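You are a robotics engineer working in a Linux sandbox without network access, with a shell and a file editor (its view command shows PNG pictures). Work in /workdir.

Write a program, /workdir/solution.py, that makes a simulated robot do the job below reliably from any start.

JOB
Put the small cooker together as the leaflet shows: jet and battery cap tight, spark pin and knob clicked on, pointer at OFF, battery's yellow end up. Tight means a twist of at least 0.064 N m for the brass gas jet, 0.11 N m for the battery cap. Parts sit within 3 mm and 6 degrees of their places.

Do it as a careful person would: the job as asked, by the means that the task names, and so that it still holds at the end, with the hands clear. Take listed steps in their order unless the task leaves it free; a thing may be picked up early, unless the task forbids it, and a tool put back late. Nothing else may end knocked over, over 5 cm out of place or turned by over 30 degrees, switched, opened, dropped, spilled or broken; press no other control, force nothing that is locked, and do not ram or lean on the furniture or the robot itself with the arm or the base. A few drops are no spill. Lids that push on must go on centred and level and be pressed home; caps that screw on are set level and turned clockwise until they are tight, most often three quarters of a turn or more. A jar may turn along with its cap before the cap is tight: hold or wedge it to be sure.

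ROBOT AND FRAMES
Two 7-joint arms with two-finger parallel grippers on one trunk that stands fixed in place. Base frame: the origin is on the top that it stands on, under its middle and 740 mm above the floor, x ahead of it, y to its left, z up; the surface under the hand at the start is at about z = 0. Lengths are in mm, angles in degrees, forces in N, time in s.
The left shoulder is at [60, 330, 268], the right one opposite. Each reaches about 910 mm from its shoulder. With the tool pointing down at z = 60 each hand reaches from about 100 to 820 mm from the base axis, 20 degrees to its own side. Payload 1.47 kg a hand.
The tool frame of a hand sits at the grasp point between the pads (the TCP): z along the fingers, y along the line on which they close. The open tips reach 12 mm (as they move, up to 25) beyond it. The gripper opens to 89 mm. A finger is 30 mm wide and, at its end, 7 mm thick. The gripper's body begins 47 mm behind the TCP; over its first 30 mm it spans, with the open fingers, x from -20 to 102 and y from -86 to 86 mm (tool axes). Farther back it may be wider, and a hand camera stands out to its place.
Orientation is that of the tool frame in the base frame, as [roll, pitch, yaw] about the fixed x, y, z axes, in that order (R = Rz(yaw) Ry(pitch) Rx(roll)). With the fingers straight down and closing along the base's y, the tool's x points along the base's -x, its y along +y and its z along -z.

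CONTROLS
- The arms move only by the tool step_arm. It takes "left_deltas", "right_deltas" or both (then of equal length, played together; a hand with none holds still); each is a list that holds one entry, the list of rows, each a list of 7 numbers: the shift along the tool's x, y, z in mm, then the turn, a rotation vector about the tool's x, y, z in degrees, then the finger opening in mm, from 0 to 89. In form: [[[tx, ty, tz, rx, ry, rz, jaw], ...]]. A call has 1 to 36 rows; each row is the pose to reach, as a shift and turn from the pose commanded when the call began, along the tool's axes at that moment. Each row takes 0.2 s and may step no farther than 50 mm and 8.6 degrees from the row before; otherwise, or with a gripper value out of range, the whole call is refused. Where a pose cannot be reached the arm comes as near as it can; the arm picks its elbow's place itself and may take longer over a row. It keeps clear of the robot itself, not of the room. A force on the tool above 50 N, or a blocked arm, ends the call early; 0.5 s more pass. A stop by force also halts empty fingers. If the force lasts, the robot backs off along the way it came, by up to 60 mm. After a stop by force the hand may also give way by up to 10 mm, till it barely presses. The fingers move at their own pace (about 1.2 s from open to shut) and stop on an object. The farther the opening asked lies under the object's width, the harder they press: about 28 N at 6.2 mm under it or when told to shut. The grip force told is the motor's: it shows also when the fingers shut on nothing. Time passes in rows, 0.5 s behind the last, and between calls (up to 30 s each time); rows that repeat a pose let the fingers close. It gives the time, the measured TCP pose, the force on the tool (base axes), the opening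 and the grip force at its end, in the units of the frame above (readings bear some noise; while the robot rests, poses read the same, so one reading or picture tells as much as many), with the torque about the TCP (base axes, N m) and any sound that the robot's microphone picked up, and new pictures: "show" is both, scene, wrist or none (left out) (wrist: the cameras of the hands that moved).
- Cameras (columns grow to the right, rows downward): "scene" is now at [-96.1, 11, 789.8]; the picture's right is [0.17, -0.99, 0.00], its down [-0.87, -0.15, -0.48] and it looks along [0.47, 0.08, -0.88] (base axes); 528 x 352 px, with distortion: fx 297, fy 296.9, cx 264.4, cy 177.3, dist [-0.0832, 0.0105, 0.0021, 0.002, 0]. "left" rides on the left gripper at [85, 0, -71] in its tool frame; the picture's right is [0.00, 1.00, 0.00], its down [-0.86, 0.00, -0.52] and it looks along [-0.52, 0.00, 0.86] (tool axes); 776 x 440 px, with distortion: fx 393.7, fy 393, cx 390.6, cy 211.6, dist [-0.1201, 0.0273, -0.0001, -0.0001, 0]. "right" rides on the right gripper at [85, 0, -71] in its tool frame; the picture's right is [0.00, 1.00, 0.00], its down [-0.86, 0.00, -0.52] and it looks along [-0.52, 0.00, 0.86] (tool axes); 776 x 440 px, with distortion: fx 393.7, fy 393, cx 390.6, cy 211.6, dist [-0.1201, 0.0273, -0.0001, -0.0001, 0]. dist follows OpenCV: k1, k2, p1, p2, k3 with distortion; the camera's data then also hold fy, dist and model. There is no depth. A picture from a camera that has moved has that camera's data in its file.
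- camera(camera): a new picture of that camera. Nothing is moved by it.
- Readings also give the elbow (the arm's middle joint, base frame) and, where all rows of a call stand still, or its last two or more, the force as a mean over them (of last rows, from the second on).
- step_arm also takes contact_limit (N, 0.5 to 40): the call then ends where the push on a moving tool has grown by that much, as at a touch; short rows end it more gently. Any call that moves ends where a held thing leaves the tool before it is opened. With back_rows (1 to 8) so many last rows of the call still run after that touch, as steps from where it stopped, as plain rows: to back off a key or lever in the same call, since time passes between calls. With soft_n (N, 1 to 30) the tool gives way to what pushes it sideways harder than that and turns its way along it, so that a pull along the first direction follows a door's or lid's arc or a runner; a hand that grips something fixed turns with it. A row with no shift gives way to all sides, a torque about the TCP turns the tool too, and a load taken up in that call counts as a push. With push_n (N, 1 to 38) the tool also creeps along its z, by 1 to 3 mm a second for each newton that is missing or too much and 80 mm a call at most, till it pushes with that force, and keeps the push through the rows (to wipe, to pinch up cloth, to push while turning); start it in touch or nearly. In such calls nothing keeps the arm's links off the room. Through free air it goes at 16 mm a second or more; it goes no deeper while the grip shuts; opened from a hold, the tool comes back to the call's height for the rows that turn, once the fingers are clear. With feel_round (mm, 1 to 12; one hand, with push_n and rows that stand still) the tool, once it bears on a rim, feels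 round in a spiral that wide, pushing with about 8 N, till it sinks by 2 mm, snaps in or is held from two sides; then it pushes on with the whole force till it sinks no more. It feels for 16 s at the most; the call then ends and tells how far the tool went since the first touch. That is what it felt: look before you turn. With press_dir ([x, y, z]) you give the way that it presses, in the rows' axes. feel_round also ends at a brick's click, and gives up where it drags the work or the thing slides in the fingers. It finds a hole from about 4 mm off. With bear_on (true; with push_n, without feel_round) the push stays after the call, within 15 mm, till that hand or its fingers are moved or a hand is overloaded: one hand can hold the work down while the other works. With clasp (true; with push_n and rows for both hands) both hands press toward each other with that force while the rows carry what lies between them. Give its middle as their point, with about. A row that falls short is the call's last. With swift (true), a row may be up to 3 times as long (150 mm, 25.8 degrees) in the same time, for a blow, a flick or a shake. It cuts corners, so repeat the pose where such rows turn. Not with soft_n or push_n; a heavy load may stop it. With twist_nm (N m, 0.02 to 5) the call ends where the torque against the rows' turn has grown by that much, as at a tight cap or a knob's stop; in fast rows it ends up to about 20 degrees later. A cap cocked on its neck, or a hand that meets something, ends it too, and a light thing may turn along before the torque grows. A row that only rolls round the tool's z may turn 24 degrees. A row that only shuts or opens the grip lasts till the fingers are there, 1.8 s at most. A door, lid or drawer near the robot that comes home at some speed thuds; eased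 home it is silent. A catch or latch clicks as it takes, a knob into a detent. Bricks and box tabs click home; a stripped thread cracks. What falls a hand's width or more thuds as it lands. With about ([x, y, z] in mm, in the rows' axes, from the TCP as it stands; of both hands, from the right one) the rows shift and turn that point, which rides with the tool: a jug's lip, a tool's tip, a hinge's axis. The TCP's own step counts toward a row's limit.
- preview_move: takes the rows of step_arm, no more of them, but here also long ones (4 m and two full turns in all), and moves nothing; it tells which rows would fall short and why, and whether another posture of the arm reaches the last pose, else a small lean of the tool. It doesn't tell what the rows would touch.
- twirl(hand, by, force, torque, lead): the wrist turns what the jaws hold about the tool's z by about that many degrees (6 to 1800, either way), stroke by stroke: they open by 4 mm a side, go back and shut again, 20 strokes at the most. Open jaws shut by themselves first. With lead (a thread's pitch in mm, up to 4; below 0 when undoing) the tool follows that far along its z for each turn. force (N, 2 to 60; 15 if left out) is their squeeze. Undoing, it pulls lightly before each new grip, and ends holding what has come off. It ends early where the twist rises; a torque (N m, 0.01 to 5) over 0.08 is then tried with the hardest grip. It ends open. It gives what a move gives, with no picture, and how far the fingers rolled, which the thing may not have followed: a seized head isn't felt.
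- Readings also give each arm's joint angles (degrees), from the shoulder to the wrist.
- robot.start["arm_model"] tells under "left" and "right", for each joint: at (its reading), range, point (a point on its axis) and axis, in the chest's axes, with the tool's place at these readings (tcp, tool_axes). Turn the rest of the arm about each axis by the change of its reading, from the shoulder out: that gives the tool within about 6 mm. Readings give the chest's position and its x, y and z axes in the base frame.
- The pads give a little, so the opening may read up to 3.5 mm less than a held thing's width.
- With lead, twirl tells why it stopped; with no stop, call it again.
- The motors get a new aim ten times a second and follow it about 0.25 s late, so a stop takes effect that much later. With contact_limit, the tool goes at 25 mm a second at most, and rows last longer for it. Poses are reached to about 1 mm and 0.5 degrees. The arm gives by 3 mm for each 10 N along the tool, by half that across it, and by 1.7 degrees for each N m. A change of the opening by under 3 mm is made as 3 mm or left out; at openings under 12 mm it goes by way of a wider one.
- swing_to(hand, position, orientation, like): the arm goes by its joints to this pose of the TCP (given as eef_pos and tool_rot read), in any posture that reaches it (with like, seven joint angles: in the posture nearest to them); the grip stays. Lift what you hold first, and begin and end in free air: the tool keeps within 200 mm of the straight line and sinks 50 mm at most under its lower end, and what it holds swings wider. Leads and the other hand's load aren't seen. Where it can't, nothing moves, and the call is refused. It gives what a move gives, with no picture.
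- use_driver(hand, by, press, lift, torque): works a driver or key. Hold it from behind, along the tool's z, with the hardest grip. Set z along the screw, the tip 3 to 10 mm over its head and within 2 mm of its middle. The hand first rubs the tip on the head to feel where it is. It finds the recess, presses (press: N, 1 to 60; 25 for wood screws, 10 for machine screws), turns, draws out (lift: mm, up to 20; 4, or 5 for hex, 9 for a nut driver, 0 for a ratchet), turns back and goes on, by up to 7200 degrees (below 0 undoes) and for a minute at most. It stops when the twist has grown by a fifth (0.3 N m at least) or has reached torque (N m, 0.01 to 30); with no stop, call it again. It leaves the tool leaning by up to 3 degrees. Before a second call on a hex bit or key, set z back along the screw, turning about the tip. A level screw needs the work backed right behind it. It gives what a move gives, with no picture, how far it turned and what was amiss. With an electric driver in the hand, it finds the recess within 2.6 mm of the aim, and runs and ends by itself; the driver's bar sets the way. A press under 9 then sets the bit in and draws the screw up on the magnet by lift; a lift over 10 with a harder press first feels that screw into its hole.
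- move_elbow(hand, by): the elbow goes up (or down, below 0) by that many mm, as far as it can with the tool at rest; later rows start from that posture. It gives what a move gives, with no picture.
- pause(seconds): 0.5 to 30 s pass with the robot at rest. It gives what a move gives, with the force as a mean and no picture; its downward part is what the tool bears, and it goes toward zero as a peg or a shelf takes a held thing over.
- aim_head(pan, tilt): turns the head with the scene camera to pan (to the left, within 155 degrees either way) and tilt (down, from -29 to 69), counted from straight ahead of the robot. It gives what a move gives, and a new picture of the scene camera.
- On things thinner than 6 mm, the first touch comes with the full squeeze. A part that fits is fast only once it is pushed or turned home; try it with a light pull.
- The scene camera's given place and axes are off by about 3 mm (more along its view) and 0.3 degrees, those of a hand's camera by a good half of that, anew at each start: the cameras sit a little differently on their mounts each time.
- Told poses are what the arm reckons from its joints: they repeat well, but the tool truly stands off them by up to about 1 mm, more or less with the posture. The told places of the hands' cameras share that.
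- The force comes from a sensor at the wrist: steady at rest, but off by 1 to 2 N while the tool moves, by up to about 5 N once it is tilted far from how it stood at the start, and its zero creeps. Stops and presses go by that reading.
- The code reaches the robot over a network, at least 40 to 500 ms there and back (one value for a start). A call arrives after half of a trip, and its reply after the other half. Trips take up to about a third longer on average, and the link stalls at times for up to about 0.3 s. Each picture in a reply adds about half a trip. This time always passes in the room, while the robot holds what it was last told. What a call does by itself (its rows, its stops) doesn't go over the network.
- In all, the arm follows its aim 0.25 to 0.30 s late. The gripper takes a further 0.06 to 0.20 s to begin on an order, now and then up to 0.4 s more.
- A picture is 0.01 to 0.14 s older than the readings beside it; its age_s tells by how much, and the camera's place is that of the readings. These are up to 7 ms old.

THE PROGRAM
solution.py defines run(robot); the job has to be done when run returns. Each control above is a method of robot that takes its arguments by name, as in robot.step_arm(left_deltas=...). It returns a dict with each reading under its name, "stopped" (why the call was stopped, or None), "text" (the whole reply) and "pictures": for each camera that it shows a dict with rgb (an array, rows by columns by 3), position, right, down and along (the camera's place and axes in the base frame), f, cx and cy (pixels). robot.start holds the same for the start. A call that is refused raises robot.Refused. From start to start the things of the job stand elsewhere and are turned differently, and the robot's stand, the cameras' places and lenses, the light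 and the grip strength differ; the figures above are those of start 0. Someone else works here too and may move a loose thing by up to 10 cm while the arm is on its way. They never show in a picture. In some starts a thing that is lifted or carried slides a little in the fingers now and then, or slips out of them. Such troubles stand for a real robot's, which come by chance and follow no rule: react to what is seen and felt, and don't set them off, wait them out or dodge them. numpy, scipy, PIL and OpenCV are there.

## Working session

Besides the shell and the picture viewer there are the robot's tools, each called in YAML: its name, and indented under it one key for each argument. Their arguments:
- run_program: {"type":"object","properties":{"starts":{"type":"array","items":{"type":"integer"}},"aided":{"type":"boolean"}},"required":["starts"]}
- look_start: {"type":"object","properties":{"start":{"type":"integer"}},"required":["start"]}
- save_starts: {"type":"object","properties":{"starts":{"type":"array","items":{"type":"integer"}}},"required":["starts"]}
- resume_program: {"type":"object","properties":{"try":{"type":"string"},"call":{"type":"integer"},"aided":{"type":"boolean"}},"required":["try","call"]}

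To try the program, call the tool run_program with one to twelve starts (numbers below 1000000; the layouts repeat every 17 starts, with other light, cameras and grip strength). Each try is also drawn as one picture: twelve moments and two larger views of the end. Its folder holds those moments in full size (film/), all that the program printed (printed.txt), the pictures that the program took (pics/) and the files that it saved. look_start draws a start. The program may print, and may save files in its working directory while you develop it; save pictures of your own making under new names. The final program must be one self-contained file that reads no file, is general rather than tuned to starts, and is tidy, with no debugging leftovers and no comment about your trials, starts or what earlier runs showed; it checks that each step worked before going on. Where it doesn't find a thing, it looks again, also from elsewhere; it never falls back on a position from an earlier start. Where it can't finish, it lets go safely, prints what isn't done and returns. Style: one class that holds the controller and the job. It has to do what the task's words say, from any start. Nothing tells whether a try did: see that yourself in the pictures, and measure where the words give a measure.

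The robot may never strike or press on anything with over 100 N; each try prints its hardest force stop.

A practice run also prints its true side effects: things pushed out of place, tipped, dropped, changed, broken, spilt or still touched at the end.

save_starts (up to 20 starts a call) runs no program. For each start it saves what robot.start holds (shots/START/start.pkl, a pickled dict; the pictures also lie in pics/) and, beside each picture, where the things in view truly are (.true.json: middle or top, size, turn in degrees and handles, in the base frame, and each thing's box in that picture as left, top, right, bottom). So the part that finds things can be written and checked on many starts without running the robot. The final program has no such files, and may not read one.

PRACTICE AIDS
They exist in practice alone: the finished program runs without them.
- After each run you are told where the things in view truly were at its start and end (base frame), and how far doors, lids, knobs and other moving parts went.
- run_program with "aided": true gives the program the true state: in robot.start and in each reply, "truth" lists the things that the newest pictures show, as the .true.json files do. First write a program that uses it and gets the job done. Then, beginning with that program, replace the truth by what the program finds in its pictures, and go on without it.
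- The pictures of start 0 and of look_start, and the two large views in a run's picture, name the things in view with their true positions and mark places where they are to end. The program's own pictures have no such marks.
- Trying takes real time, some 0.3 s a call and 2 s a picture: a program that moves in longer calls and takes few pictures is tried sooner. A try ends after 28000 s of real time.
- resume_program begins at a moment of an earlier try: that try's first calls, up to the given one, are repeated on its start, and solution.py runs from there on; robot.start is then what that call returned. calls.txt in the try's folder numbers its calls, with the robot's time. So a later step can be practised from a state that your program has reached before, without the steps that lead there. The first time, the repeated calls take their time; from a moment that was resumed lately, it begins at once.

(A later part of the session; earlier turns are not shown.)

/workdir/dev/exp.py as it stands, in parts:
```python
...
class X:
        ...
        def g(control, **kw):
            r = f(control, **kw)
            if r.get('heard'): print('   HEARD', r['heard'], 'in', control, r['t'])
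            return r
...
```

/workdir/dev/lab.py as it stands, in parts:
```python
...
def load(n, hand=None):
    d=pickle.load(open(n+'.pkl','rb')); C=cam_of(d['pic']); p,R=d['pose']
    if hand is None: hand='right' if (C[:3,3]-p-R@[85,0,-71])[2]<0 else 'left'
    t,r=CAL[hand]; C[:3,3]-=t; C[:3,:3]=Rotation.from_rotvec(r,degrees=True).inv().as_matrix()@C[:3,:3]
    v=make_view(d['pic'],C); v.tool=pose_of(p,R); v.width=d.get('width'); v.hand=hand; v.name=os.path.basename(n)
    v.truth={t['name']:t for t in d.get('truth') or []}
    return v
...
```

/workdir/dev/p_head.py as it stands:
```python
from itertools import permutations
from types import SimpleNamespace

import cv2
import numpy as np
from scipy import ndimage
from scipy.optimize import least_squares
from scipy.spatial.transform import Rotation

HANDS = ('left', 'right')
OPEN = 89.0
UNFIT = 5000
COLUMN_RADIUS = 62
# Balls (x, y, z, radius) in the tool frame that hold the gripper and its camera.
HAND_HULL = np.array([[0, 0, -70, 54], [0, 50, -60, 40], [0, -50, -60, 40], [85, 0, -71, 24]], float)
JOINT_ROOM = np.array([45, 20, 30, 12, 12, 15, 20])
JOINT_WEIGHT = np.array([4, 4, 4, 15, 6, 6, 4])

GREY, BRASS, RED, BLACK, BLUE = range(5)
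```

View /tmp/a.png

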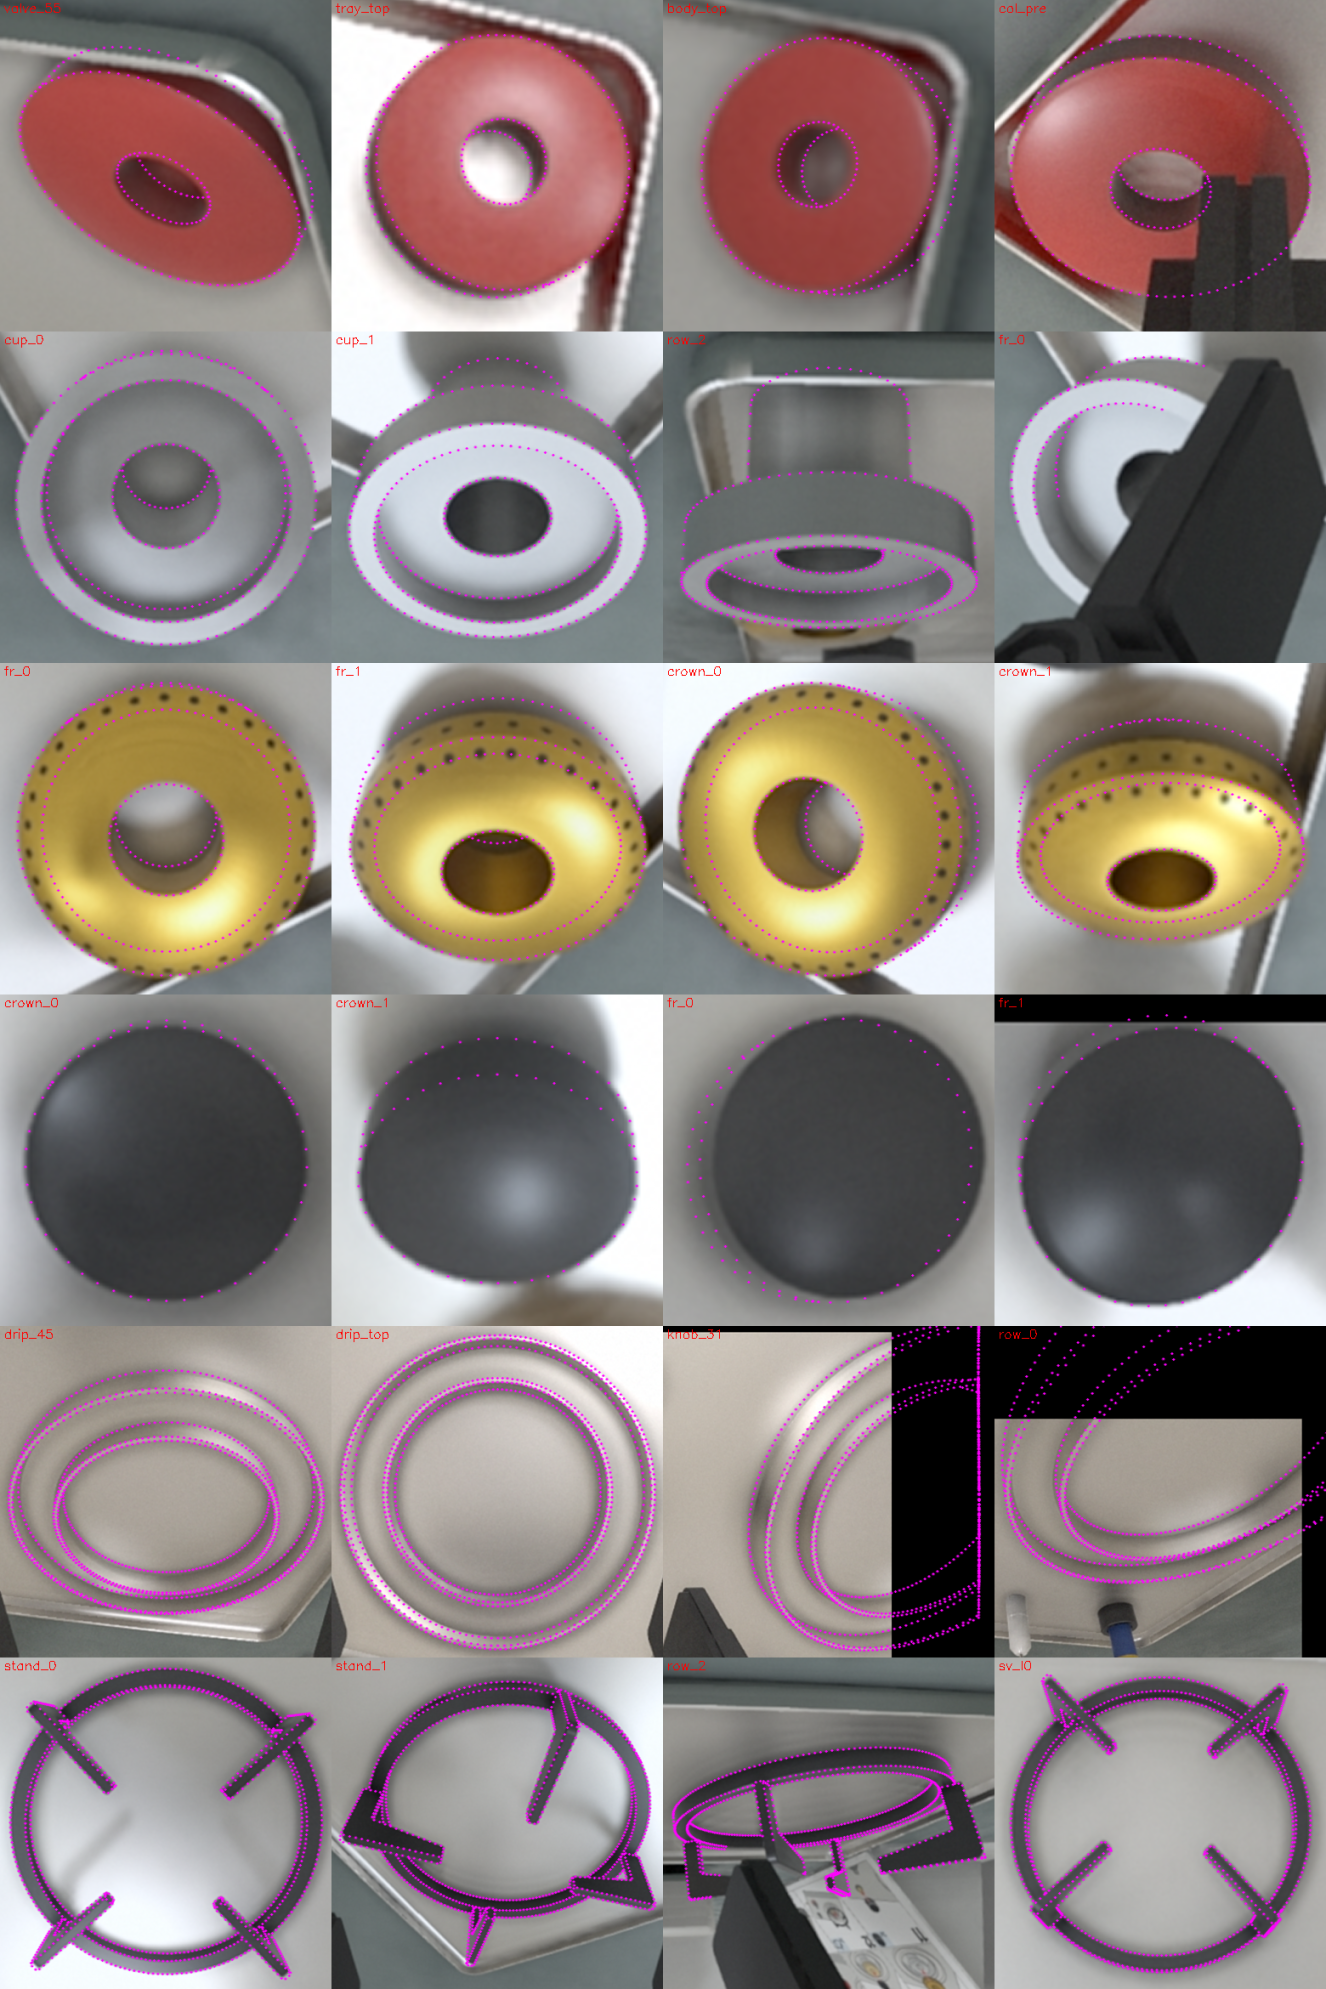

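```bash
cd /workdir/dev; cat > t3.py <<'E'
from lab import *
import json
for s in range(17):
    st=pickle.load(open('../shots/%d/start.pkl'%s,'rb')); out=[]
    for h in HANDS:
        P=st['pictures'][h]; g=P['rgb'].astype(float).mean(2); g=cv2.GaussianBlur(g,(0,0),0.7)
        r=[]
        for x0,x1 in ((235,262),(515,542)):
            prof=g[338:348,x0:x1].mean(0); d=np.abs(np.gradient(prof)); k=d[1:-1].argmax()+1; r.append(x0+k+0.5*(d[k+1]-d[k-1])/(2*d[k]-d[k-1]-d[k+1]))
        for x0,x1 in ((208,218),(558,568)):
            prof=g[262:292,x0:x1].mean(1); d=np.abs(np.gradient(prof)); k=d[1:-1].argmax()+1; r.append(262+k+0.5*(d[k+1]-d[k-1])/(2*d[k]-d[k-1]-d[k+1]))
        out.append('%s f %.1f c %.1f %.1f | mid %.1f span %.1f tips %.1f %.1f'%(h[0],P['f'],P['cx'],P['cy'],(r[0]+r[1])/2,r[1]-r[0],r[2],r[3]))
    print(s,*out)
E
python t3.py
```

```text
0 l f 393.7 c 390.6 211.6 | mid 387.8 span 282.0 tips 275.6 275.2 r f 393.7 c 390.6 211.6 | mid 388.1 span 280.6 tips 274.7 274.2
1 l f 393.7 c 390.6 211.6 | mid 392.0 span 284.6 tips 281.6 280.0 r f 393.7 c 390.6 211.6 | mid 380.7 span 283.6 tips 271.2 270.6
2 l f 393.7 c 390.6 211.6 | mid 384.8 span 277.8 tips 273.4 274.2 r f 393.7 c 390.6 211.6 | mid 390.7 span 282.7 tips 278.3 269.1
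3 l f 393.7 c 390.6 211.6 | mid 387.7 span 281.4 tips 273.8 274.4 r f 393.7 c 390.6 211.6 | mid 388.3 span 292.7 tips 277.8 277.5
4 l f 393.7 c 390.6 211.6 | mid 389.3 span 287.8 tips 275.8 276.7 r f 393.7 c 390.6 211.6 | mid 391.3 span 281.1 tips 271.9 271.3
5 l f 393.7 c 390.6 211.6 | mid 398.6 span 273.9 tips 275.3 276.0 r f 393.7 c 390.6 211.6 | mid 388.1 span 290.1 tips 285.8 286.2
6 l f 393.7 c 390.6 211.6 | mid 384.3 span 265.4 tips 268.8 274.5 r f 393.7 c 390.6 211.6 | mid 381.4 span 283.8 tips 275.0 273.7
7 l f 393.7 c 390.6 211.6 | mid 381.7 span 294.2 tips 287.0 282.8 r f 393.7 c 390.6 211.6 | mid 390.9 span 277.5 tips 285.6 284.7
8 l f 393.7 c 390.6 211.6 | mid 379.0 span 282.3 tips 277.6 277.9 r f 393.7 c 390.6 211.6 | mid 390.6 span 290.1 tips 276.9 268.0
9 l f 393.7 c 390.6 211.6 | mid 387.0 span 287.9 tips 273.1 272.1 r f 393.7 c 390.6 211.6 | mid 388.5 span 292.9 tips 276.0 272.6
10 l f 393.7 c 390.6 211.6 | mid 391.6 span 286.2 tips 277.5 277.9 r f 393.7 c 390.6 211.6 | mid 394.0 span 277.9 tips 272.9 273.2
11 l f 393.7 c 390.6 211.6 | mid 391.9 span 267.9 tips 277.3 276.5 r f 393.7 c 390.6 211.6 | mid 386.7 span 275.0 tips 271.9 272.0
12 l f 393.7 c 390.6 211.6 | mid 393.2 span 284.3 tips 269.8 268.2 r f 393.7 c 390.6 211.6 | mid 387.2 span 286.1 tips 273.0 272.1
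13 l f 393.7 c 390.6 211.6 | mid 390.3 span 292.1 tips 280.9 281.8 r f 393.7 c 390.6 211.6 | mid 390.6 span 287.7 tips 274.3 274.2
14 l f 393.7 c 390.6 211.6 | mid 395.5 span 289.4 tips 273.4 278.7 r f 393.7 c 390.6 211.6 | mid 392.9 span 286.0 tips 277.7 278.2
15 l f 393.7 c 390.6 211.6 | mid 391.0 span 272.2 tips 274.8 274.3 r f 393.7 c 390.6 211.6 | mid 391.6 span 281.1 tips 279.6 279.3
16 l f 393.7 c 390.6 211.6 | mid 389.2 span 285.8 tips 276.0 275.8 r f 393.7 c 390.6 211.6 | mid 392.4 span 284.3 tips 268.8 270.2
```

```bash
cd /workdir/dev && ls -la . && cat p_head.py p_kin.py p_motion.py
```

```text
total 92
drwxr-xr-x 2 agent agent 4096 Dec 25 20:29 .
drwxr-xr-x 7 agent agent 4096 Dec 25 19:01 ..
-rw-r--r-- 1 agent agent 2815 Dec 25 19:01 base.py
-rw-r--r-- 1 agent agent 2184 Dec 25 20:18 e1.py
-rw-r--r-- 1 agent agent 3840 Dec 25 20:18 exp.py
-rw-r--r-- 1 agent agent 1144 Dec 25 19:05 geo.py
-rw-r--r-- 1 agent agent 3466 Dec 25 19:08 kin.py
-rw-r--r-- 1 agent agent 5106 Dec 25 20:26 lab.py
-rwxr-xr-x 1 agent agent   61 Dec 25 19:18 last
-rwxr-xr-x 1 agent agent  107 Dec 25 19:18 mk
-rw-r--r-- 1 agent agent  609 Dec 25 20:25 p_head.py
-rw-r--r-- 1 agent agent 4109 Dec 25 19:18 p_kin.py
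-rw-r--r-- 1 agent agent 7555 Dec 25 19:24 p_motion.py
-rw-r--r-- 1 agent agent    0 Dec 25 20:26 p_parts.py
-rw-r--r-- 1 agent agent 4604 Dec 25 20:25 p_see.py
-rw-r--r-- 1 agent agent 2856 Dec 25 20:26 p_shape.py
-rw-r--r-- 1 agent agent  812 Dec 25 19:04 sheet.py
-rw-r--r-- 1 agent agent 1745 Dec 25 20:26 t1.py
-rw-r--r-- 1 agent agent 3789 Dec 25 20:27 t2.py
-rw-r--r-- 1 agent agent  798 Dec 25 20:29 t3.py
from itertools import permutations
from types import SimpleNamespace

import cv2
import numpy as np
from scipy import ndimage
from scipy.optimize import least_squares
from scipy.spatial.transform import Rotation

HANDS = ('left', 'right')
OPEN = 89.0
UNFIT = 5000
COLUMN_RADIUS = 62
# Balls (x, y, z, radius) in the tool frame that hold the gripper and its camera.
HAND_HULL = np.array([[0, 0, -70, 54], [0, 50, -60, 40], [0, -50, -60, 40], [85, 0, -71, 24]], float)
JOINT_ROOM = np.array([45, 20, 30, 12, 12, 15, 20])
JOINT_WEIGHT = np.array([4, 4, 4, 15, 6, 6, 4])

GREY, BRASS, RED, BLACK, BLUE = range(5)
# ---------------------------------------------------------------- geometry

def turn(axis, degrees):
    """Rotation matrices about axis 0, 1 or 2, for one angle or an array of them."""
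    a = np.radians(np.asarray(degrees, float))
    i, j = (axis + 1) % 3, (axis + 2) % 3
    m = np.zeros(a.shape + (3, 3))
    m[..., axis, axis] = 1
    m[..., i, i] = m[..., j, j] = np.cos(a)
    m[..., j, i], m[..., i, j] = np.sin(a), -np.sin(a)
    return m


def upright(yaw):
    """Tool pointing down, its camera looking towards the compass direction yaw."""
    return turn(2, yaw) @ np.diag([-1.0, 1.0, -1.0])


def norm(v):
    return np.linalg.norm(v, axis=-1)


def unit(v):
    return v / norm(v)[..., None]


def wrap(degrees, period=360):
    return (degrees + period / 2) % period - period / 2


def bearing(v):
    return np.degrees(np.arctan2(v[..., 1], v[..., 0]))


def heading(degrees):
    return turn(2, degrees)[..., 0]


def at_height(p, z):
    return np.array([p[0], p[1], z], float)


def tip_reach(width):
    """How far the finger tips stand beyond the TCP at an opening."""
    return np.sqrt(55.0 ** 2 - (width / 2 - 9) ** 2) - 30


# ---------------------------------------------------------------- arm kinematics

def arm_model(start, hand):
    """Link vectors of an arm with all joints at zero, where its axes run z, y, z, y, z, y, z."""
    m = start['arm_model'][hand]
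    origin, chest = np.array(start['chest position']), np.array(start['chest axes']).T
    R, t, points, axes = chest, origin, [], []
    for point, axis, angle in zip(np.array(m['point']), unit(np.array(m['axis'])), m['at']):
        points.append(R @ point + t)
        axes.append(R @ axis)
        back = Rotation.from_rotvec(-axis * angle, degrees=True).as_matrix()
        t, R = t + R @ (point - back @ point), R @ back
    flat = np.array([1, 0, 1])
    return SimpleNamespace(
        sign=np.sign(np.sum(axes, axis=1)), limits=np.array(m['range']), shoulder=points[0],
        upper=(points[3] - points[0]) * flat, fore=(points[4] - points[3]) * flat,
        hand=(R @ m['tcp'] + t - points[4]) * flat, tool=R @ np.array(m['tool_axes']).T)


def forward(arm, q):
    """TCP, tool axes, elbow and wrist for one posture or an array of them."""
    q = np.moveaxis(q * arm.sign, -1, 0)
    R3 = turn(2, q[0]) @ turn(1, q[1]) @ turn(2, q[2])
    R4 = R3 @ turn(1, q[3])
    R6 = R4 @ turn(2, q[4]) @ turn(1, q[5])
    elbow = arm.shoulder + R3 @ arm.upper
    wrist = elbow + R4 @ arm.fore
    return wrist + R6 @ arm.hand, R6 @ turn(2, q[6]) @ arm.tool, elbow, wrist


def postures(arm, p, R):
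    """The postures within the joint limits that reach a pose, sampled over the last joint."""
    q7 = np.arange(-171.0, 172, 3)
    R6 = R @ arm.tool.T @ turn(2, -q7)
    span = p - R6 @ arm.hand - arm.shoulder
    u, a, b = unit(span), norm(arm.upper), norm(arm.fore)
    found = []
    with np.errstate(invalid='ignore', divide='ignore'):
        q4 = np.degrees(np.arccos((norm(span) ** 2 - a * a - b * b) / (2 * a * b)))
        q4 += bearing(arm.upper[::-2]) - bearing(arm.fore[::-2])
        lean = bearing((arm.upper + turn(1, q4) @ arm.fore)[:, ::-2])
        along = np.sum(u * R6[:, :, 1], axis=1)
        across = R6[:, :, 1] - along[:, None] * u
        c = (-along / np.tan(np.radians(q4 - lean)) / norm(across))[:, None]
        for elbow_side in (1, -1):
            v = c * unit(across) + elbow_side * np.sqrt(1 - c * c) * np.cross(u, unit(across))
            R3 = np.stack([v, np.cross(u, v), u], -1) @ turn(1, -lean)
            M = (R3 @ turn(1, q4)).transpose(0, 2, 1) @ R6
            q5, q6 = np.arctan2(-M[:, 0, 1], M[:, 1, 1]), np.arctan2(-M[:, 2, 0], M[:, 2, 2])
            for s in (1, -1):
                q1, q3 = np.arctan2(s * R3[:, 1, 2], s * R3[:, 0, 2]), np.arctan2(s * R3[:, 2, 1], -s * R3[:, 2, 0])
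                q = np.degrees([q1, s * np.arccos(R3[:, 2, 2]), q3, np.radians(q4), q5, q6, np.radians(q7)])
                found.append(q.T * arm.sign)
        q = np.vstack(found)
        return q[np.all((q > arm.limits[:, 0] + 3) & (q < arm.limits[:, 1] - 3), axis=1)]

    # ------------------------------------------------------------ readings and plain moves

    def call(self, control, **arguments):
        """Runs a control and keeps its readings."""
        reply = getattr(self.robot, control)(**arguments)
        self.state = reply
        return reply

    def pose(self, hand):
        R = Rotation.from_euler('xyz', self.state[hand + '_tool_rot'], degrees=True).as_matrix()
        return np.array(self.state[hand + '_eef_pos'], float), R

    def joints(self, hand):
        return np.array(self.state[hand + '_joint angles'], float)

    def rows_to(self, hand, p, R, step, spin):
        """Rows from the commanded pose to another."""
        p0, R0 = self.aim[hand]
        way = np.r_[R0.T @ (p - p0), Rotation.from_matrix(R0.T @ R).as_rotvec(degrees=True)]
        n = int(np.clip(np.ceil(max(norm(way[:3]) / step, norm(way[3:]) / spin)), 1, 33))
        return [[*map(float, way * k / n), self.jaw[hand]] for k in range(1, n + 1)]

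    def move(self, hand, p=None, R=None, jaw=None, step=30.0, spin=8.0, rest=0, **options):
        """A straight move of the tool; tells whether it ran to its end."""
        p = self.aim[hand][0] if p is None else np.array(p, float)
        R = self.aim[hand][1] if R is None else R
        if jaw is not None:
            self.jaw[hand] = float(np.clip(jaw, 0, OPEN))
        rows = self.rows_to(hand, p, R, step, spin)
        self.call('step_arm', **{hand + '_deltas': [rows + rows[-1:] * rest]}, **options)
        whole = not self.state['stopped'] and 'push_n' not in options and norm(self.pose(hand)[0] - p) < 12
        self.aim[hand] = (p, R) if whole else self.pose(hand)
        return whole

    def lift(self, hand, by, **options):
        return self.move(hand, self.aim[hand][0] + [0, 0, by], **options)

    def settle(self, hand, p, R=None, **options):
        """Moves to a pose and takes out what the arm misses it by."""
        whole = self.move(hand, p, R, rest=1, **options)
        for _ in range(2):
            miss = p - self.pose(hand)[0]
            if not whole or norm(miss[:2]) < 0.3 and abs(miss[2]) < 0.6:
                break
            whole = self.move(hand, self.aim[hand][0] + miss, rest=1)
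        return whole

    # ------------------------------------------------------------ postures and travel

    def clearance(self, hand, q):
        """How far postures keep from the side wall and from both arms' columns, in mm."""
        p, R, elbow, wrist = forward(self.arms[hand], q)
        hull = p[..., None, :] + np.einsum('...ij,kj->...ki', R, HAND_HULL[:, :3])
        gaps = [elbow[..., 1] - 105 - self.wall, wrist[..., 1] - 70 - self.wall,
                np.min(hull[..., 1] - HAND_HULL[:, 3], axis=-1) - self.wall]
        for arm in self.arms.values():
            gaps.append(np.min(norm((hull - arm.shoulder)[..., :2]) - HAND_HULL[:, 3], axis=-1) - COLUMN_RADIUS)
        return np.min(gaps, axis=0)

    def strain(self, hand, q):
        """Cost of postures: an upright elbow, an unflipped wrist and room at the joints are best."""
        arm = self.arms[hand]
        p, _, elbow, _ = forward(arm, q)
        out, lean = unit((p - arm.shoulder)[..., :2]), elbow - arm.shoulder
        sideways = np.abs(lean[..., 0] * out[..., 1] - lean[..., 1] * out[..., 0])
        room = np.minimum(q - arm.limits[:, 0], arm.limits[:, 1] - q)
        gap = self.clearance(hand, q)
        return (sideways + 90 * (np.abs(q[..., 4]) > 90) + 5 * np.maximum(0, 450 - elbow[..., 2])
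                + np.maximum(0, JOINT_ROOM - room) @ JOINT_WEIGHT + 2 * np.maximum(0, np.abs(q[..., 2]) - 80)
                + 3 * np.maximum(0, 30 - gap) + UNFIT * (gap < 0))

    def stance(self, hand, poses):
        """Cost and first posture of the best way through poses that lie close together."""
        total, first = 0, None
        for p, R in reversed(poses):
            q = postures(self.arms[hand], p, R)
            if not len(q):
                return np.inf, None
            cost = self.strain(hand, q)
            if first is not None:
                change = np.abs(q[:, None] - first[None])
                cost = cost + np.min(total + np.maximum(0, change - [45, 45, 45, 45, 15, 45, 12]).sum(-1) * 10, axis=1)
            total, first = cost, q
        return total.min() / len(poses), first[total.argmin()]

    def stations(self, hand):
        """Postures in free air ahead of an arm, through which it changes over its wrist."""
        arm, found = self.arms[hand], []
        for radius, height, flip in ((300, 220, 0), (210, 190, 1), (210, 190, -1)):
            p = at_height(arm.shoulder + radius * heading(10 * arm.sign[0]), height)
            q = postures(arm, p, upright(90))
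            q = q[np.round(q[:, 4] / 180) == flip]
            found.append(q[self.strain(hand, q).argmin()])
        return found

    def leg_cost(self, hand, a, b):
        """Length of a straight way in joint space; infinite where it is not clear."""
        q = np.linspace(a, b, 15)
        p, R, _, _ = forward(self.arms[hand], q)
        low = (p[:, None] + np.einsum('nij,kj->nki', R, HAND_HULL[:, :3]))[..., 2] - HAND_HULL[:, 3]
        low = np.minimum(low.min(axis=1), p[:, 2] - 25)
        gap = self.clearance(hand, q)
        flips = np.round(a[4] / 180) != np.round(b[4] / 180)
        if gap.min() < min(gap[0], gap[-1], 10) - 3 or low.min() < min(low[0], low[-1], 150) - 12:
            return np.inf
        if flips and (p[:, 0].max() > 560 or np.ptp(p[:, 1]) > 220):
            return np.inf
        return np.abs(b - a).max() + 40

    def hop(self, hand, a, b):
        """Swings along a straight way in joint space, in pieces that keep close to their chords."""
        q = np.linspace(a, b, 21)
        p, R, _, _ = forward(self.arms[hand], q)
        tilt, split = np.degrees(np.arccos(np.clip(-R[:, 2, 2], -1, 1))), 10
        if tilt.max() > max(tilt[0], tilt[-1]) + 15:
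            split = tilt.argmax()
        elif norm(p - np.linspace(p[0], p[-1], 21)).max() < 150:
            try:
                angles = Rotation.from_matrix(R[-1]).as_euler('xyz', degrees=True)
                self.call('swing_to', hand=hand, position=p[-1].tolist(), orientation=angles.tolist(), like=b.tolist())
                self.aim[hand] = self.pose(hand) if self.state['stopped'] else (p[-1], R[-1])
                return not self.state['stopped']
            except self.robot.Refused:
                if np.abs(b - a).max() < 20:
                    return False
        return self.hop(hand, a, q[split]) and self.hop(hand, q[split], b)

    def travel(self, hand, goal):
        """Takes an arm to a posture, directly or by way of its stations."""
        for attempt in range(3):
            here, routes = self.joints(hand), []
            for count in range(3):
                for via in permutations(self.stations(hand), count):
                    route = [here, *(q.copy() for q in via), goal]
                    for k in range(1, count + 1):
                        route[k][6] = np.interp(k, [0, count + 1], [here[6], goal[6]])
                    cost = sum(self.leg_cost(hand, a, b) for a, b in zip(route, route[1:]))
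                    routes.append((cost + 500 * (count < attempt), route))
            cost, route = min(routes, key=lambda r: r[0])
            if np.isinf(cost):
                return False
            if all(self.hop(hand, a, b) for a, b in zip(route, route[1:])):
                return True
            if self.state['stopped']:
                return False
        return False
```

```bash
cd /workdir/dev && cat p_shape.py p_see.py lab.py
```

```text
# ---------------------------------------------------------------- shapes

def pose_of(p, R=None):
    """A rigid placement as a 4 x 4 matrix."""
    T = np.eye(4)
    T[:3, 3], T[:3, :3] = p, np.eye(3) if R is None else R
    return T


def carry(T, points):
    return points @ T[:3, :3].T + T[:3, 3]


def loft(hoops, paint, spacing=3.0):
    """A closed surface through rings of points, with sample points along all its edges."""
    a = np.asarray(hoops, float)
    b, d = np.roll(a, -1, 1), np.roll(a, -1, 0)
    c = np.roll(b, -1, 0)
    normal = np.cross(c - a, d - b)
    normal *= np.sign(np.sum(normal * (a - a.mean((0, 1)))))
    area = norm(normal) / 2
    normal /= 2 * area[..., None] + 1e-9
    start, run = np.stack([a, a]).reshape(-1, 3), np.stack([b - a, d - a]).reshape(-1, 3)
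    sides = np.stack([np.stack([normal, np.roll(normal, 1, axis)], -2) for axis in (0, 1)]).reshape(-1, 2, 3)
    count = np.ceil(norm(run) / spacing - 1e-6).astype(int) * np.all(norm(sides) > 0.5, axis=1)
    edge = np.repeat(np.arange(len(count)), count)
    share = (np.arange(len(edge)) - np.repeat(count.cumsum() - count, count) + 0.5) / count[edge]
    faces = area > 1e-3
    return dict(quads=np.stack([a, b, c, d], -2)[faces], normals=normal[faces], areas=area[faces],
                paints=np.full(faces.sum(), paint), points=start[edge] + run[edge] * share[:, None],
                edge=edge, share=share, start=start, run=run, tangents=unit(run[edge]), sides=sides[edge], lengths=norm(run[edge]) / count[edge])


def rings(profile, at=(0, 0), corners=48, spread=(0, 0)):
    """Rings from (radius, height) pairs; spread draws their quarters apart into rounded rectangles."""
    r, z = np.array(profile, float).T[..., None, None]
    way = heading((np.arange(corners) + 0.5) * 360 / corners)
    return np.sign(way) * [*spread, 0] + [*at, 0] + r * way / np.cos(np.pi / corners) + z * [0, 0, 1]


def lathe(profile, paint=GREY, **placing):
    return loft(rings(profile, **placing), paint)


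def plate(outline, thickness, paint, yaw=0, hub=None):
    """An upright plate from (x, z) pairs, all of which can be seen from its hub."""
    x, z = np.array(outline, float).T
    face = np.stack([x, 0 * x, z], -1)
    middle = 0 * face + (face.mean(0) if hub is None else [hub[0], 0, hub[1]])
    half = np.array([0, thickness / 2, 0])
    return loft(np.array([middle - half, face - half, face + half, middle + half]) @ turn(2, yaw).T, paint)


def shape(*pieces):
    """One shape from pieces; an edge is a crease where its two faces meet at a marked angle."""
    s = SimpleNamespace(**{key: np.concatenate([piece[key] for piece in pieces]) for key in pieces[0]})
    s.crease = np.sum(s.sides[:, 0] * s.sides[:, 1], axis=1) < 0.88
    s.middle = (s.points.min(0) + s.points.max(0)) / 2
    s.radius = norm(s.points - s.middle).max()
    return s

# ---------------------------------------------------------------- pictures

def make_view(picture, camera):
    """A picture with its camera's placement, its edge directions and its kinds of paint."""
    rgb = picture['rgb'].astype(np.float32)
    tone = cv2.GaussianBlur(np.sqrt(rgb + 25) * 16, (0, 0), 0.8)
    gx, gy = (cv2.Sobel(tone, cv2.CV_32F, *order, scale=0.125) for order in ((1, 0), (0, 1)))
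    xx, xy, yy = ((a * b).sum(-1) for a, b in ((gx, gx), (gx, gy), (gy, gy)))
    grain = np.sqrt(np.median(xx + yy))
    floor = max(3.0, 2.5 * grain)
    edges = np.stack([xx - yy, 2 * xy], -1) / (xx + yy + floor ** 2)[..., None]
    return SimpleNamespace(
        tone=tone, edges=edges, floor=floor, rgb=rgb, eye=camera[:3, 3], axes=camera[:3, :3],
        focal=np.array([picture['f'], picture.get('fy', picture['f'])]),
        centre=np.array([picture['cx'], picture['cy']]), lens=np.array(picture.get('dist', np.zeros(5))))


def project(view, points):
    """Pixels of points; those behind or far beside the camera fall outside the picture."""
    c = (points - view.eye) @ view.axes
    x, y = np.moveaxis(np.clip(c[..., :2] / np.maximum(c[..., 2:], 1), -1.4, 1.4), -1, 0)
    k1, k2, p1, p2, k3 = view.lens
    rr = x * x + y * y
    gain = 1 + rr * (k1 + rr * (k2 + rr * k3)) + 2 * (p1 * y + p2 * x)
    return np.stack([x * gain + p2 * rr, y * gain + p1 * rr], -1) * view.focal + view.centre


def in_picture(view, pixels, margin=3):
    return np.all((pixels > margin) & (pixels < np.array(view.tone.shape[1::-1]) - 1 - margin), axis=-1)


def sample(image, pixels):
    """Picture values at a table of pixels."""
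    return cv2.remap(image, pixels.astype(np.float32), None, cv2.INTER_LINEAR)


def hidden(eye, points, things):
    """Which points the placed shapes hide from an eye."""
    covered = np.zeros(len(points), bool)
    for s, T in things:
        rays, middle = (points - eye) @ T[:3, :3], (carry(T, s.middle) - eye) @ T[:3, :3]
        near = np.flatnonzero(~covered & (norm(np.cross(unit(rays), middle)) < s.radius))
        if len(near):
            corners, rays = s.quads - s.middle + middle, rays[near].astype(np.float32)
            depth = np.sum(corners[:, 0] * s.normals, axis=1)
            fence = np.cross(corners, np.roll(corners, -1, 1)) * np.sign(depth)[:, None, None]
            fence *= np.sign(np.sum(np.cross(corners[:, 2] - corners[:, 0], corners[:, 3] - corners[:, 1]) * s.normals, axis=1))[:, None, None]
            behind = rays @ (s.normals * np.sign(depth)[:, None]).T.astype(np.float32) > np.abs(depth) + 0.35
            for k in range(4):
                behind &= rays @ fence[:, k].T.astype(np.float32) >= 0
            covered[near] = behind.any(axis=1)
    return covered


def outline(s, T, eye, others=(), most=500):
    """Indices of the edge points of a placed shape that show from an eye."""
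    facing = np.einsum('nkj,nj->nk', s.sides, (eye - T[:3, 3]) @ T[:3, :3] - s.points) > 0
    index = np.flatnonzero((facing[:, 0] != facing[:, 1]) | s.crease & facing[:, 0])
    if not len(index):
        return index
    index = index[np.unique(np.linspace(0, len(index) - 1, min(len(index), most)).astype(int))]
    return index[~hidden(eye, carry(T, s.points[index]), [(s, T), *others])]


def edge_pixels(view, s, T, index):
    """Pixels of edge points, and the directions across the edges there."""
    pixels = project(view, carry(T, s.points[index]))
    along = project(view, carry(T, s.points[index] + 0.1 * s.tangents[index])) - pixels
    return pixels, along[:, ::-1] * [1, -1] / (norm(along)[:, None] + 1e-9)


def nearest_edges(view, pixels, across, reach):
    """Offsets from pixels to the edges that the picture shows beside them, and how sure each is."""
    steps = np.arange(-reach - 1, reach + 1.1, 0.5)
    line = pixels[:, None] + steps[:, None] * across[:, None]
    slope = norm(sample(view.tone, line + 0.5 * across[:, None]) - sample(view.tone, line - 0.5 * across[:, None]))
    doubled = np.stack([across[:, 0] ** 2 - across[:, 1] ** 2, 2 * across[:, 0] * across[:, 1]], -1)
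    clear = np.maximum(0, np.sum(sample(view.edges, line) * doubled[:, None], axis=-1))[:, 1:-1]
    before, here, after = slope[:, :-2], slope[:, 1:-1], slope[:, 2:]
    worth = ((here >= before) & (here > after)) * clear * np.sqrt(here) * np.exp(-(steps[1:-1] / reach) ** 2 * 1.5)
    best = np.arange(len(pixels)), worth.argmax(axis=1)
    shift = 0.25 * (after - before)[best] / np.maximum((2 * here - before - after)[best], 1e-6)
    return steps[1:-1][best[1]] + np.clip(shift, -0.25, 0.25), clear[best] * (worth[best] > 0)
import pickle, glob, sys, os
D='/workdir/dev/'
for f in ('p_head.py','p_kin.py','p_shape.py','p_parts.py','p_see.py'): exec(open(D+f).read())
np.set_printoptions(precision=2, suppress=True, linewidth=170)
R0='/workdir/runs/'
def cam_of(P):
    A=np.array([P['right'],P['down'],P['along']]).T
    return pose_of(P['position'], Rotation.from_matrix(A).as_matrix())
CAL={'right':([-0.85,-0.85,-0.95],[-0.08,-0.03,0.01]),'left':([0.1,-0.7,0.95],[-0.075,-0.04,0.0])}
def load(n, hand=None):
    d=pickle.load(open(n+'.pkl','rb')); C=cam_of(d['pic']); p,R=d['pose']
    if hand is None: hand='right' if (C[:3,3]-p-R@[85,0,-71])[2]<0 else 'left'
    t,r=CAL[hand]; C[:3,3]-=t; C[:3,:3]=Rotation.from_rotvec(r,degrees=True).inv().as_matrix()@C[:3,:3]
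    v=make_view(d['pic'],C); v.tool=pose_of(p,R); v.width=d.get('width'); v.hand=hand; v.name=os.path.basename(n)
    v.truth={t['name']:t for t in d.get('truth') or []}
    return v
def crop(v, things, size=420, pad=12, draw=True, others=()):
    s,T=things[0]; px=project(v,carry(T,s.points)); px=px[in_picture(v,px,-20)]
    c=(px.min(0)+px.max(0))/2; half=(px.max(0)-px.min(0)).max()/2+pad; k=size/(2*half)
    M=np.array([[k,0,size/2-k*c[0]],[0,k,size/2-k*c[1]]])
    im=cv2.warpAffine(v.rgb[:,:,::-1],M,(size,size),flags=cv2.INTER_CUBIC); im=(np.clip(im/255,0,1)**0.75*255).astype(np.uint8).copy()
    if draw:
        for s,T in things:
            i=outline(s,T,v.eye,[t for t in things[1:] if t[0] is not s]+list(others),2000); px,ac=edge_pixels(v,s,T,i)
            for q in px@M[:,:2].T+M[:,2]:
                if np.abs(q).max()<5000: cv2.circle(im,tuple(int(x) for x in np.round(q*8)),7,(255,0,255),-1,cv2.LINE_AA,3)
    cv2.putText(im,v.name,(4,14),0,0.5,(0,0,255),1)
    return im
def sheet(ims,cols,out='/tmp/a.png'):
    ims=list(ims)
    while len(ims)%cols: ims.append(ims[0]*0)
    cv2.imwrite(out,np.vstack([np.hstack(ims[i:i+cols]) for i in range(0,len(ims),cols)]))

import copy
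def remount(v, m):
    w=copy.copy(v); w.eye=v.eye+v.axes@m[:3]; w.axes=v.axes@Rotation.from_rotvec(m[3:6],degrees=True).as_matrix(); return w
def resample(pieces0, pieces):
    return np.concatenate([p['start'][p0['edge']]+p['run'][p0['edge']]*p0['share'][:,None] for p0,p in zip(pieces0,pieces)])
def dimfit(build, P, views, T, mounts, fixed=(), freecam=False, reaches=(3,2,1.5,1.5), wob=0.4, free_yaw=False, others=lambda v:(), pose_sd=3, zsd=0.3):
    """P: dict of dims. returns P, T, mounts"""
    keys=[k for k in P if k not in fixed]; P=dict(P); P0=dict(P); wobs=np.zeros((len(views),3))
    hands=sorted(mounts) if freecam else []
    for reach in reaches:
        pieces=build(P); s=shape(*pieces); dP=[(resample(pieces,build({**P,k:P[k]+0.01}))-s.points)/0.01 for k in keys]
        obs=[]
        for j,v in enumerate(views):
            w=remount(v,mounts[v.hand]); w.eye=w.eye+wobs[j]
            i=outline(s,T,w.eye,others(v),3000); px,ac=edge_pixels(w,s,T,i); ok=in_picture(w,px,6); i,px,ac=i[ok],px[ok],ac[ok]
            if not len(i): obs.append(None); continue
            off,sure=nearest_edges(w,px,ac,reach); ok=sure>0.4
            obs.append((i[ok],(px+off[:,None]*ac)[ok],ac[ok],sure[ok]*np.sqrt(np.minimum(1,s.lengths[i[ok]]/2))))
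        nk=len(keys)
        def unpack(x):
            T2=pose_of(T[:3,3]+x[nk:nk+3],turn(2,x[nk+3])@T[:3,:3]); m=dict(mounts)
            for n,h in enumerate(hands): m[h]=x[nk+4+6*n:nk+10+6*n]
            return T2,m,x[nk+4+6*len(hands):].reshape(-1,3)
        def res(x):
            T2,m,wb=unpack(x); pts=s.points+sum(d*a for d,a in zip(dP,x[:nk])); out=[]
            for j,(v,o) in enumerate(zip(views,obs)):
                if o is None: continue
                w=remount(v,m[v.hand]); w.eye=w.eye+wb[j]
                r=np.sum((project(w,carry(T2,pts[o[0]]))-o[1])*o[2],axis=1)/0.4
                out.append(0.5*o[3]*np.sign(r)*np.sqrt(np.log1p(r*r)))
            out+=[(x[:nk]+[P[k]-P0[k] for k in keys])/2,x[nk:nk+4]/[pose_sd,pose_sd,zsd,5 if free_yaw else 1e-3],wb.ravel()/wob]+[m[h]/[1.5,1.5,1.5,.3,.3,.3] for h in hands]
            return np.concatenate(out)
        x0=np.r_[np.zeros(nk+4),np.ravel([mounts[h] for h in hands]),wobs.ravel()]
        r=least_squares(res,x0,max_nfev=12); x=r.x; T,mounts,wobs=unpack(x)
        for k,a in zip(keys,x): P[k]+=a
    sd=np.sqrt(np.diag(np.linalg.inv(r.jac.T@r.jac)))
    print(' '.join('%s=%.2f(%.2f)'%(k,P[k],e) for k,e in zip(keys,sd))); print('pose',T[:3,3],bearing(T[:3,0]),'wob rms',np.sqrt((wobs**2).mean(0)))
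    if freecam: print(mounts, sd[nk+4:nk+10])
    out=[]
    for j,v in enumerate(views):
        w=remount(v,mounts[v.hand]); w.eye=w.eye+wobs[j]; out.append(w)
    return P,T,mounts,out,wobs
def sub(c,r,z0,z1):
    s=shape(lathe([(0,z0),(r,z0),(r,z1),(0,z1)],at=c)); s.crease[:]=False; s.sides[:]=0; return s
def jaws(width):
    y=width/2; t=tip_reach(width)
    return shape(*[loft([[(x,side*(y+yy),z) for x,yy in ((-17,-1),(17,-1),(17,k),(-17,k))] if k else [(0,side*(y+3),z)]*4 for z,k in ((t+1,0),(t+1,9),(t-22,14),(-25,22),(-50,50),(-50,0))],BLACK) for side in (1,-1)])
fing=lambda v:[(jaws(v.width or 89),v.tool)]
```

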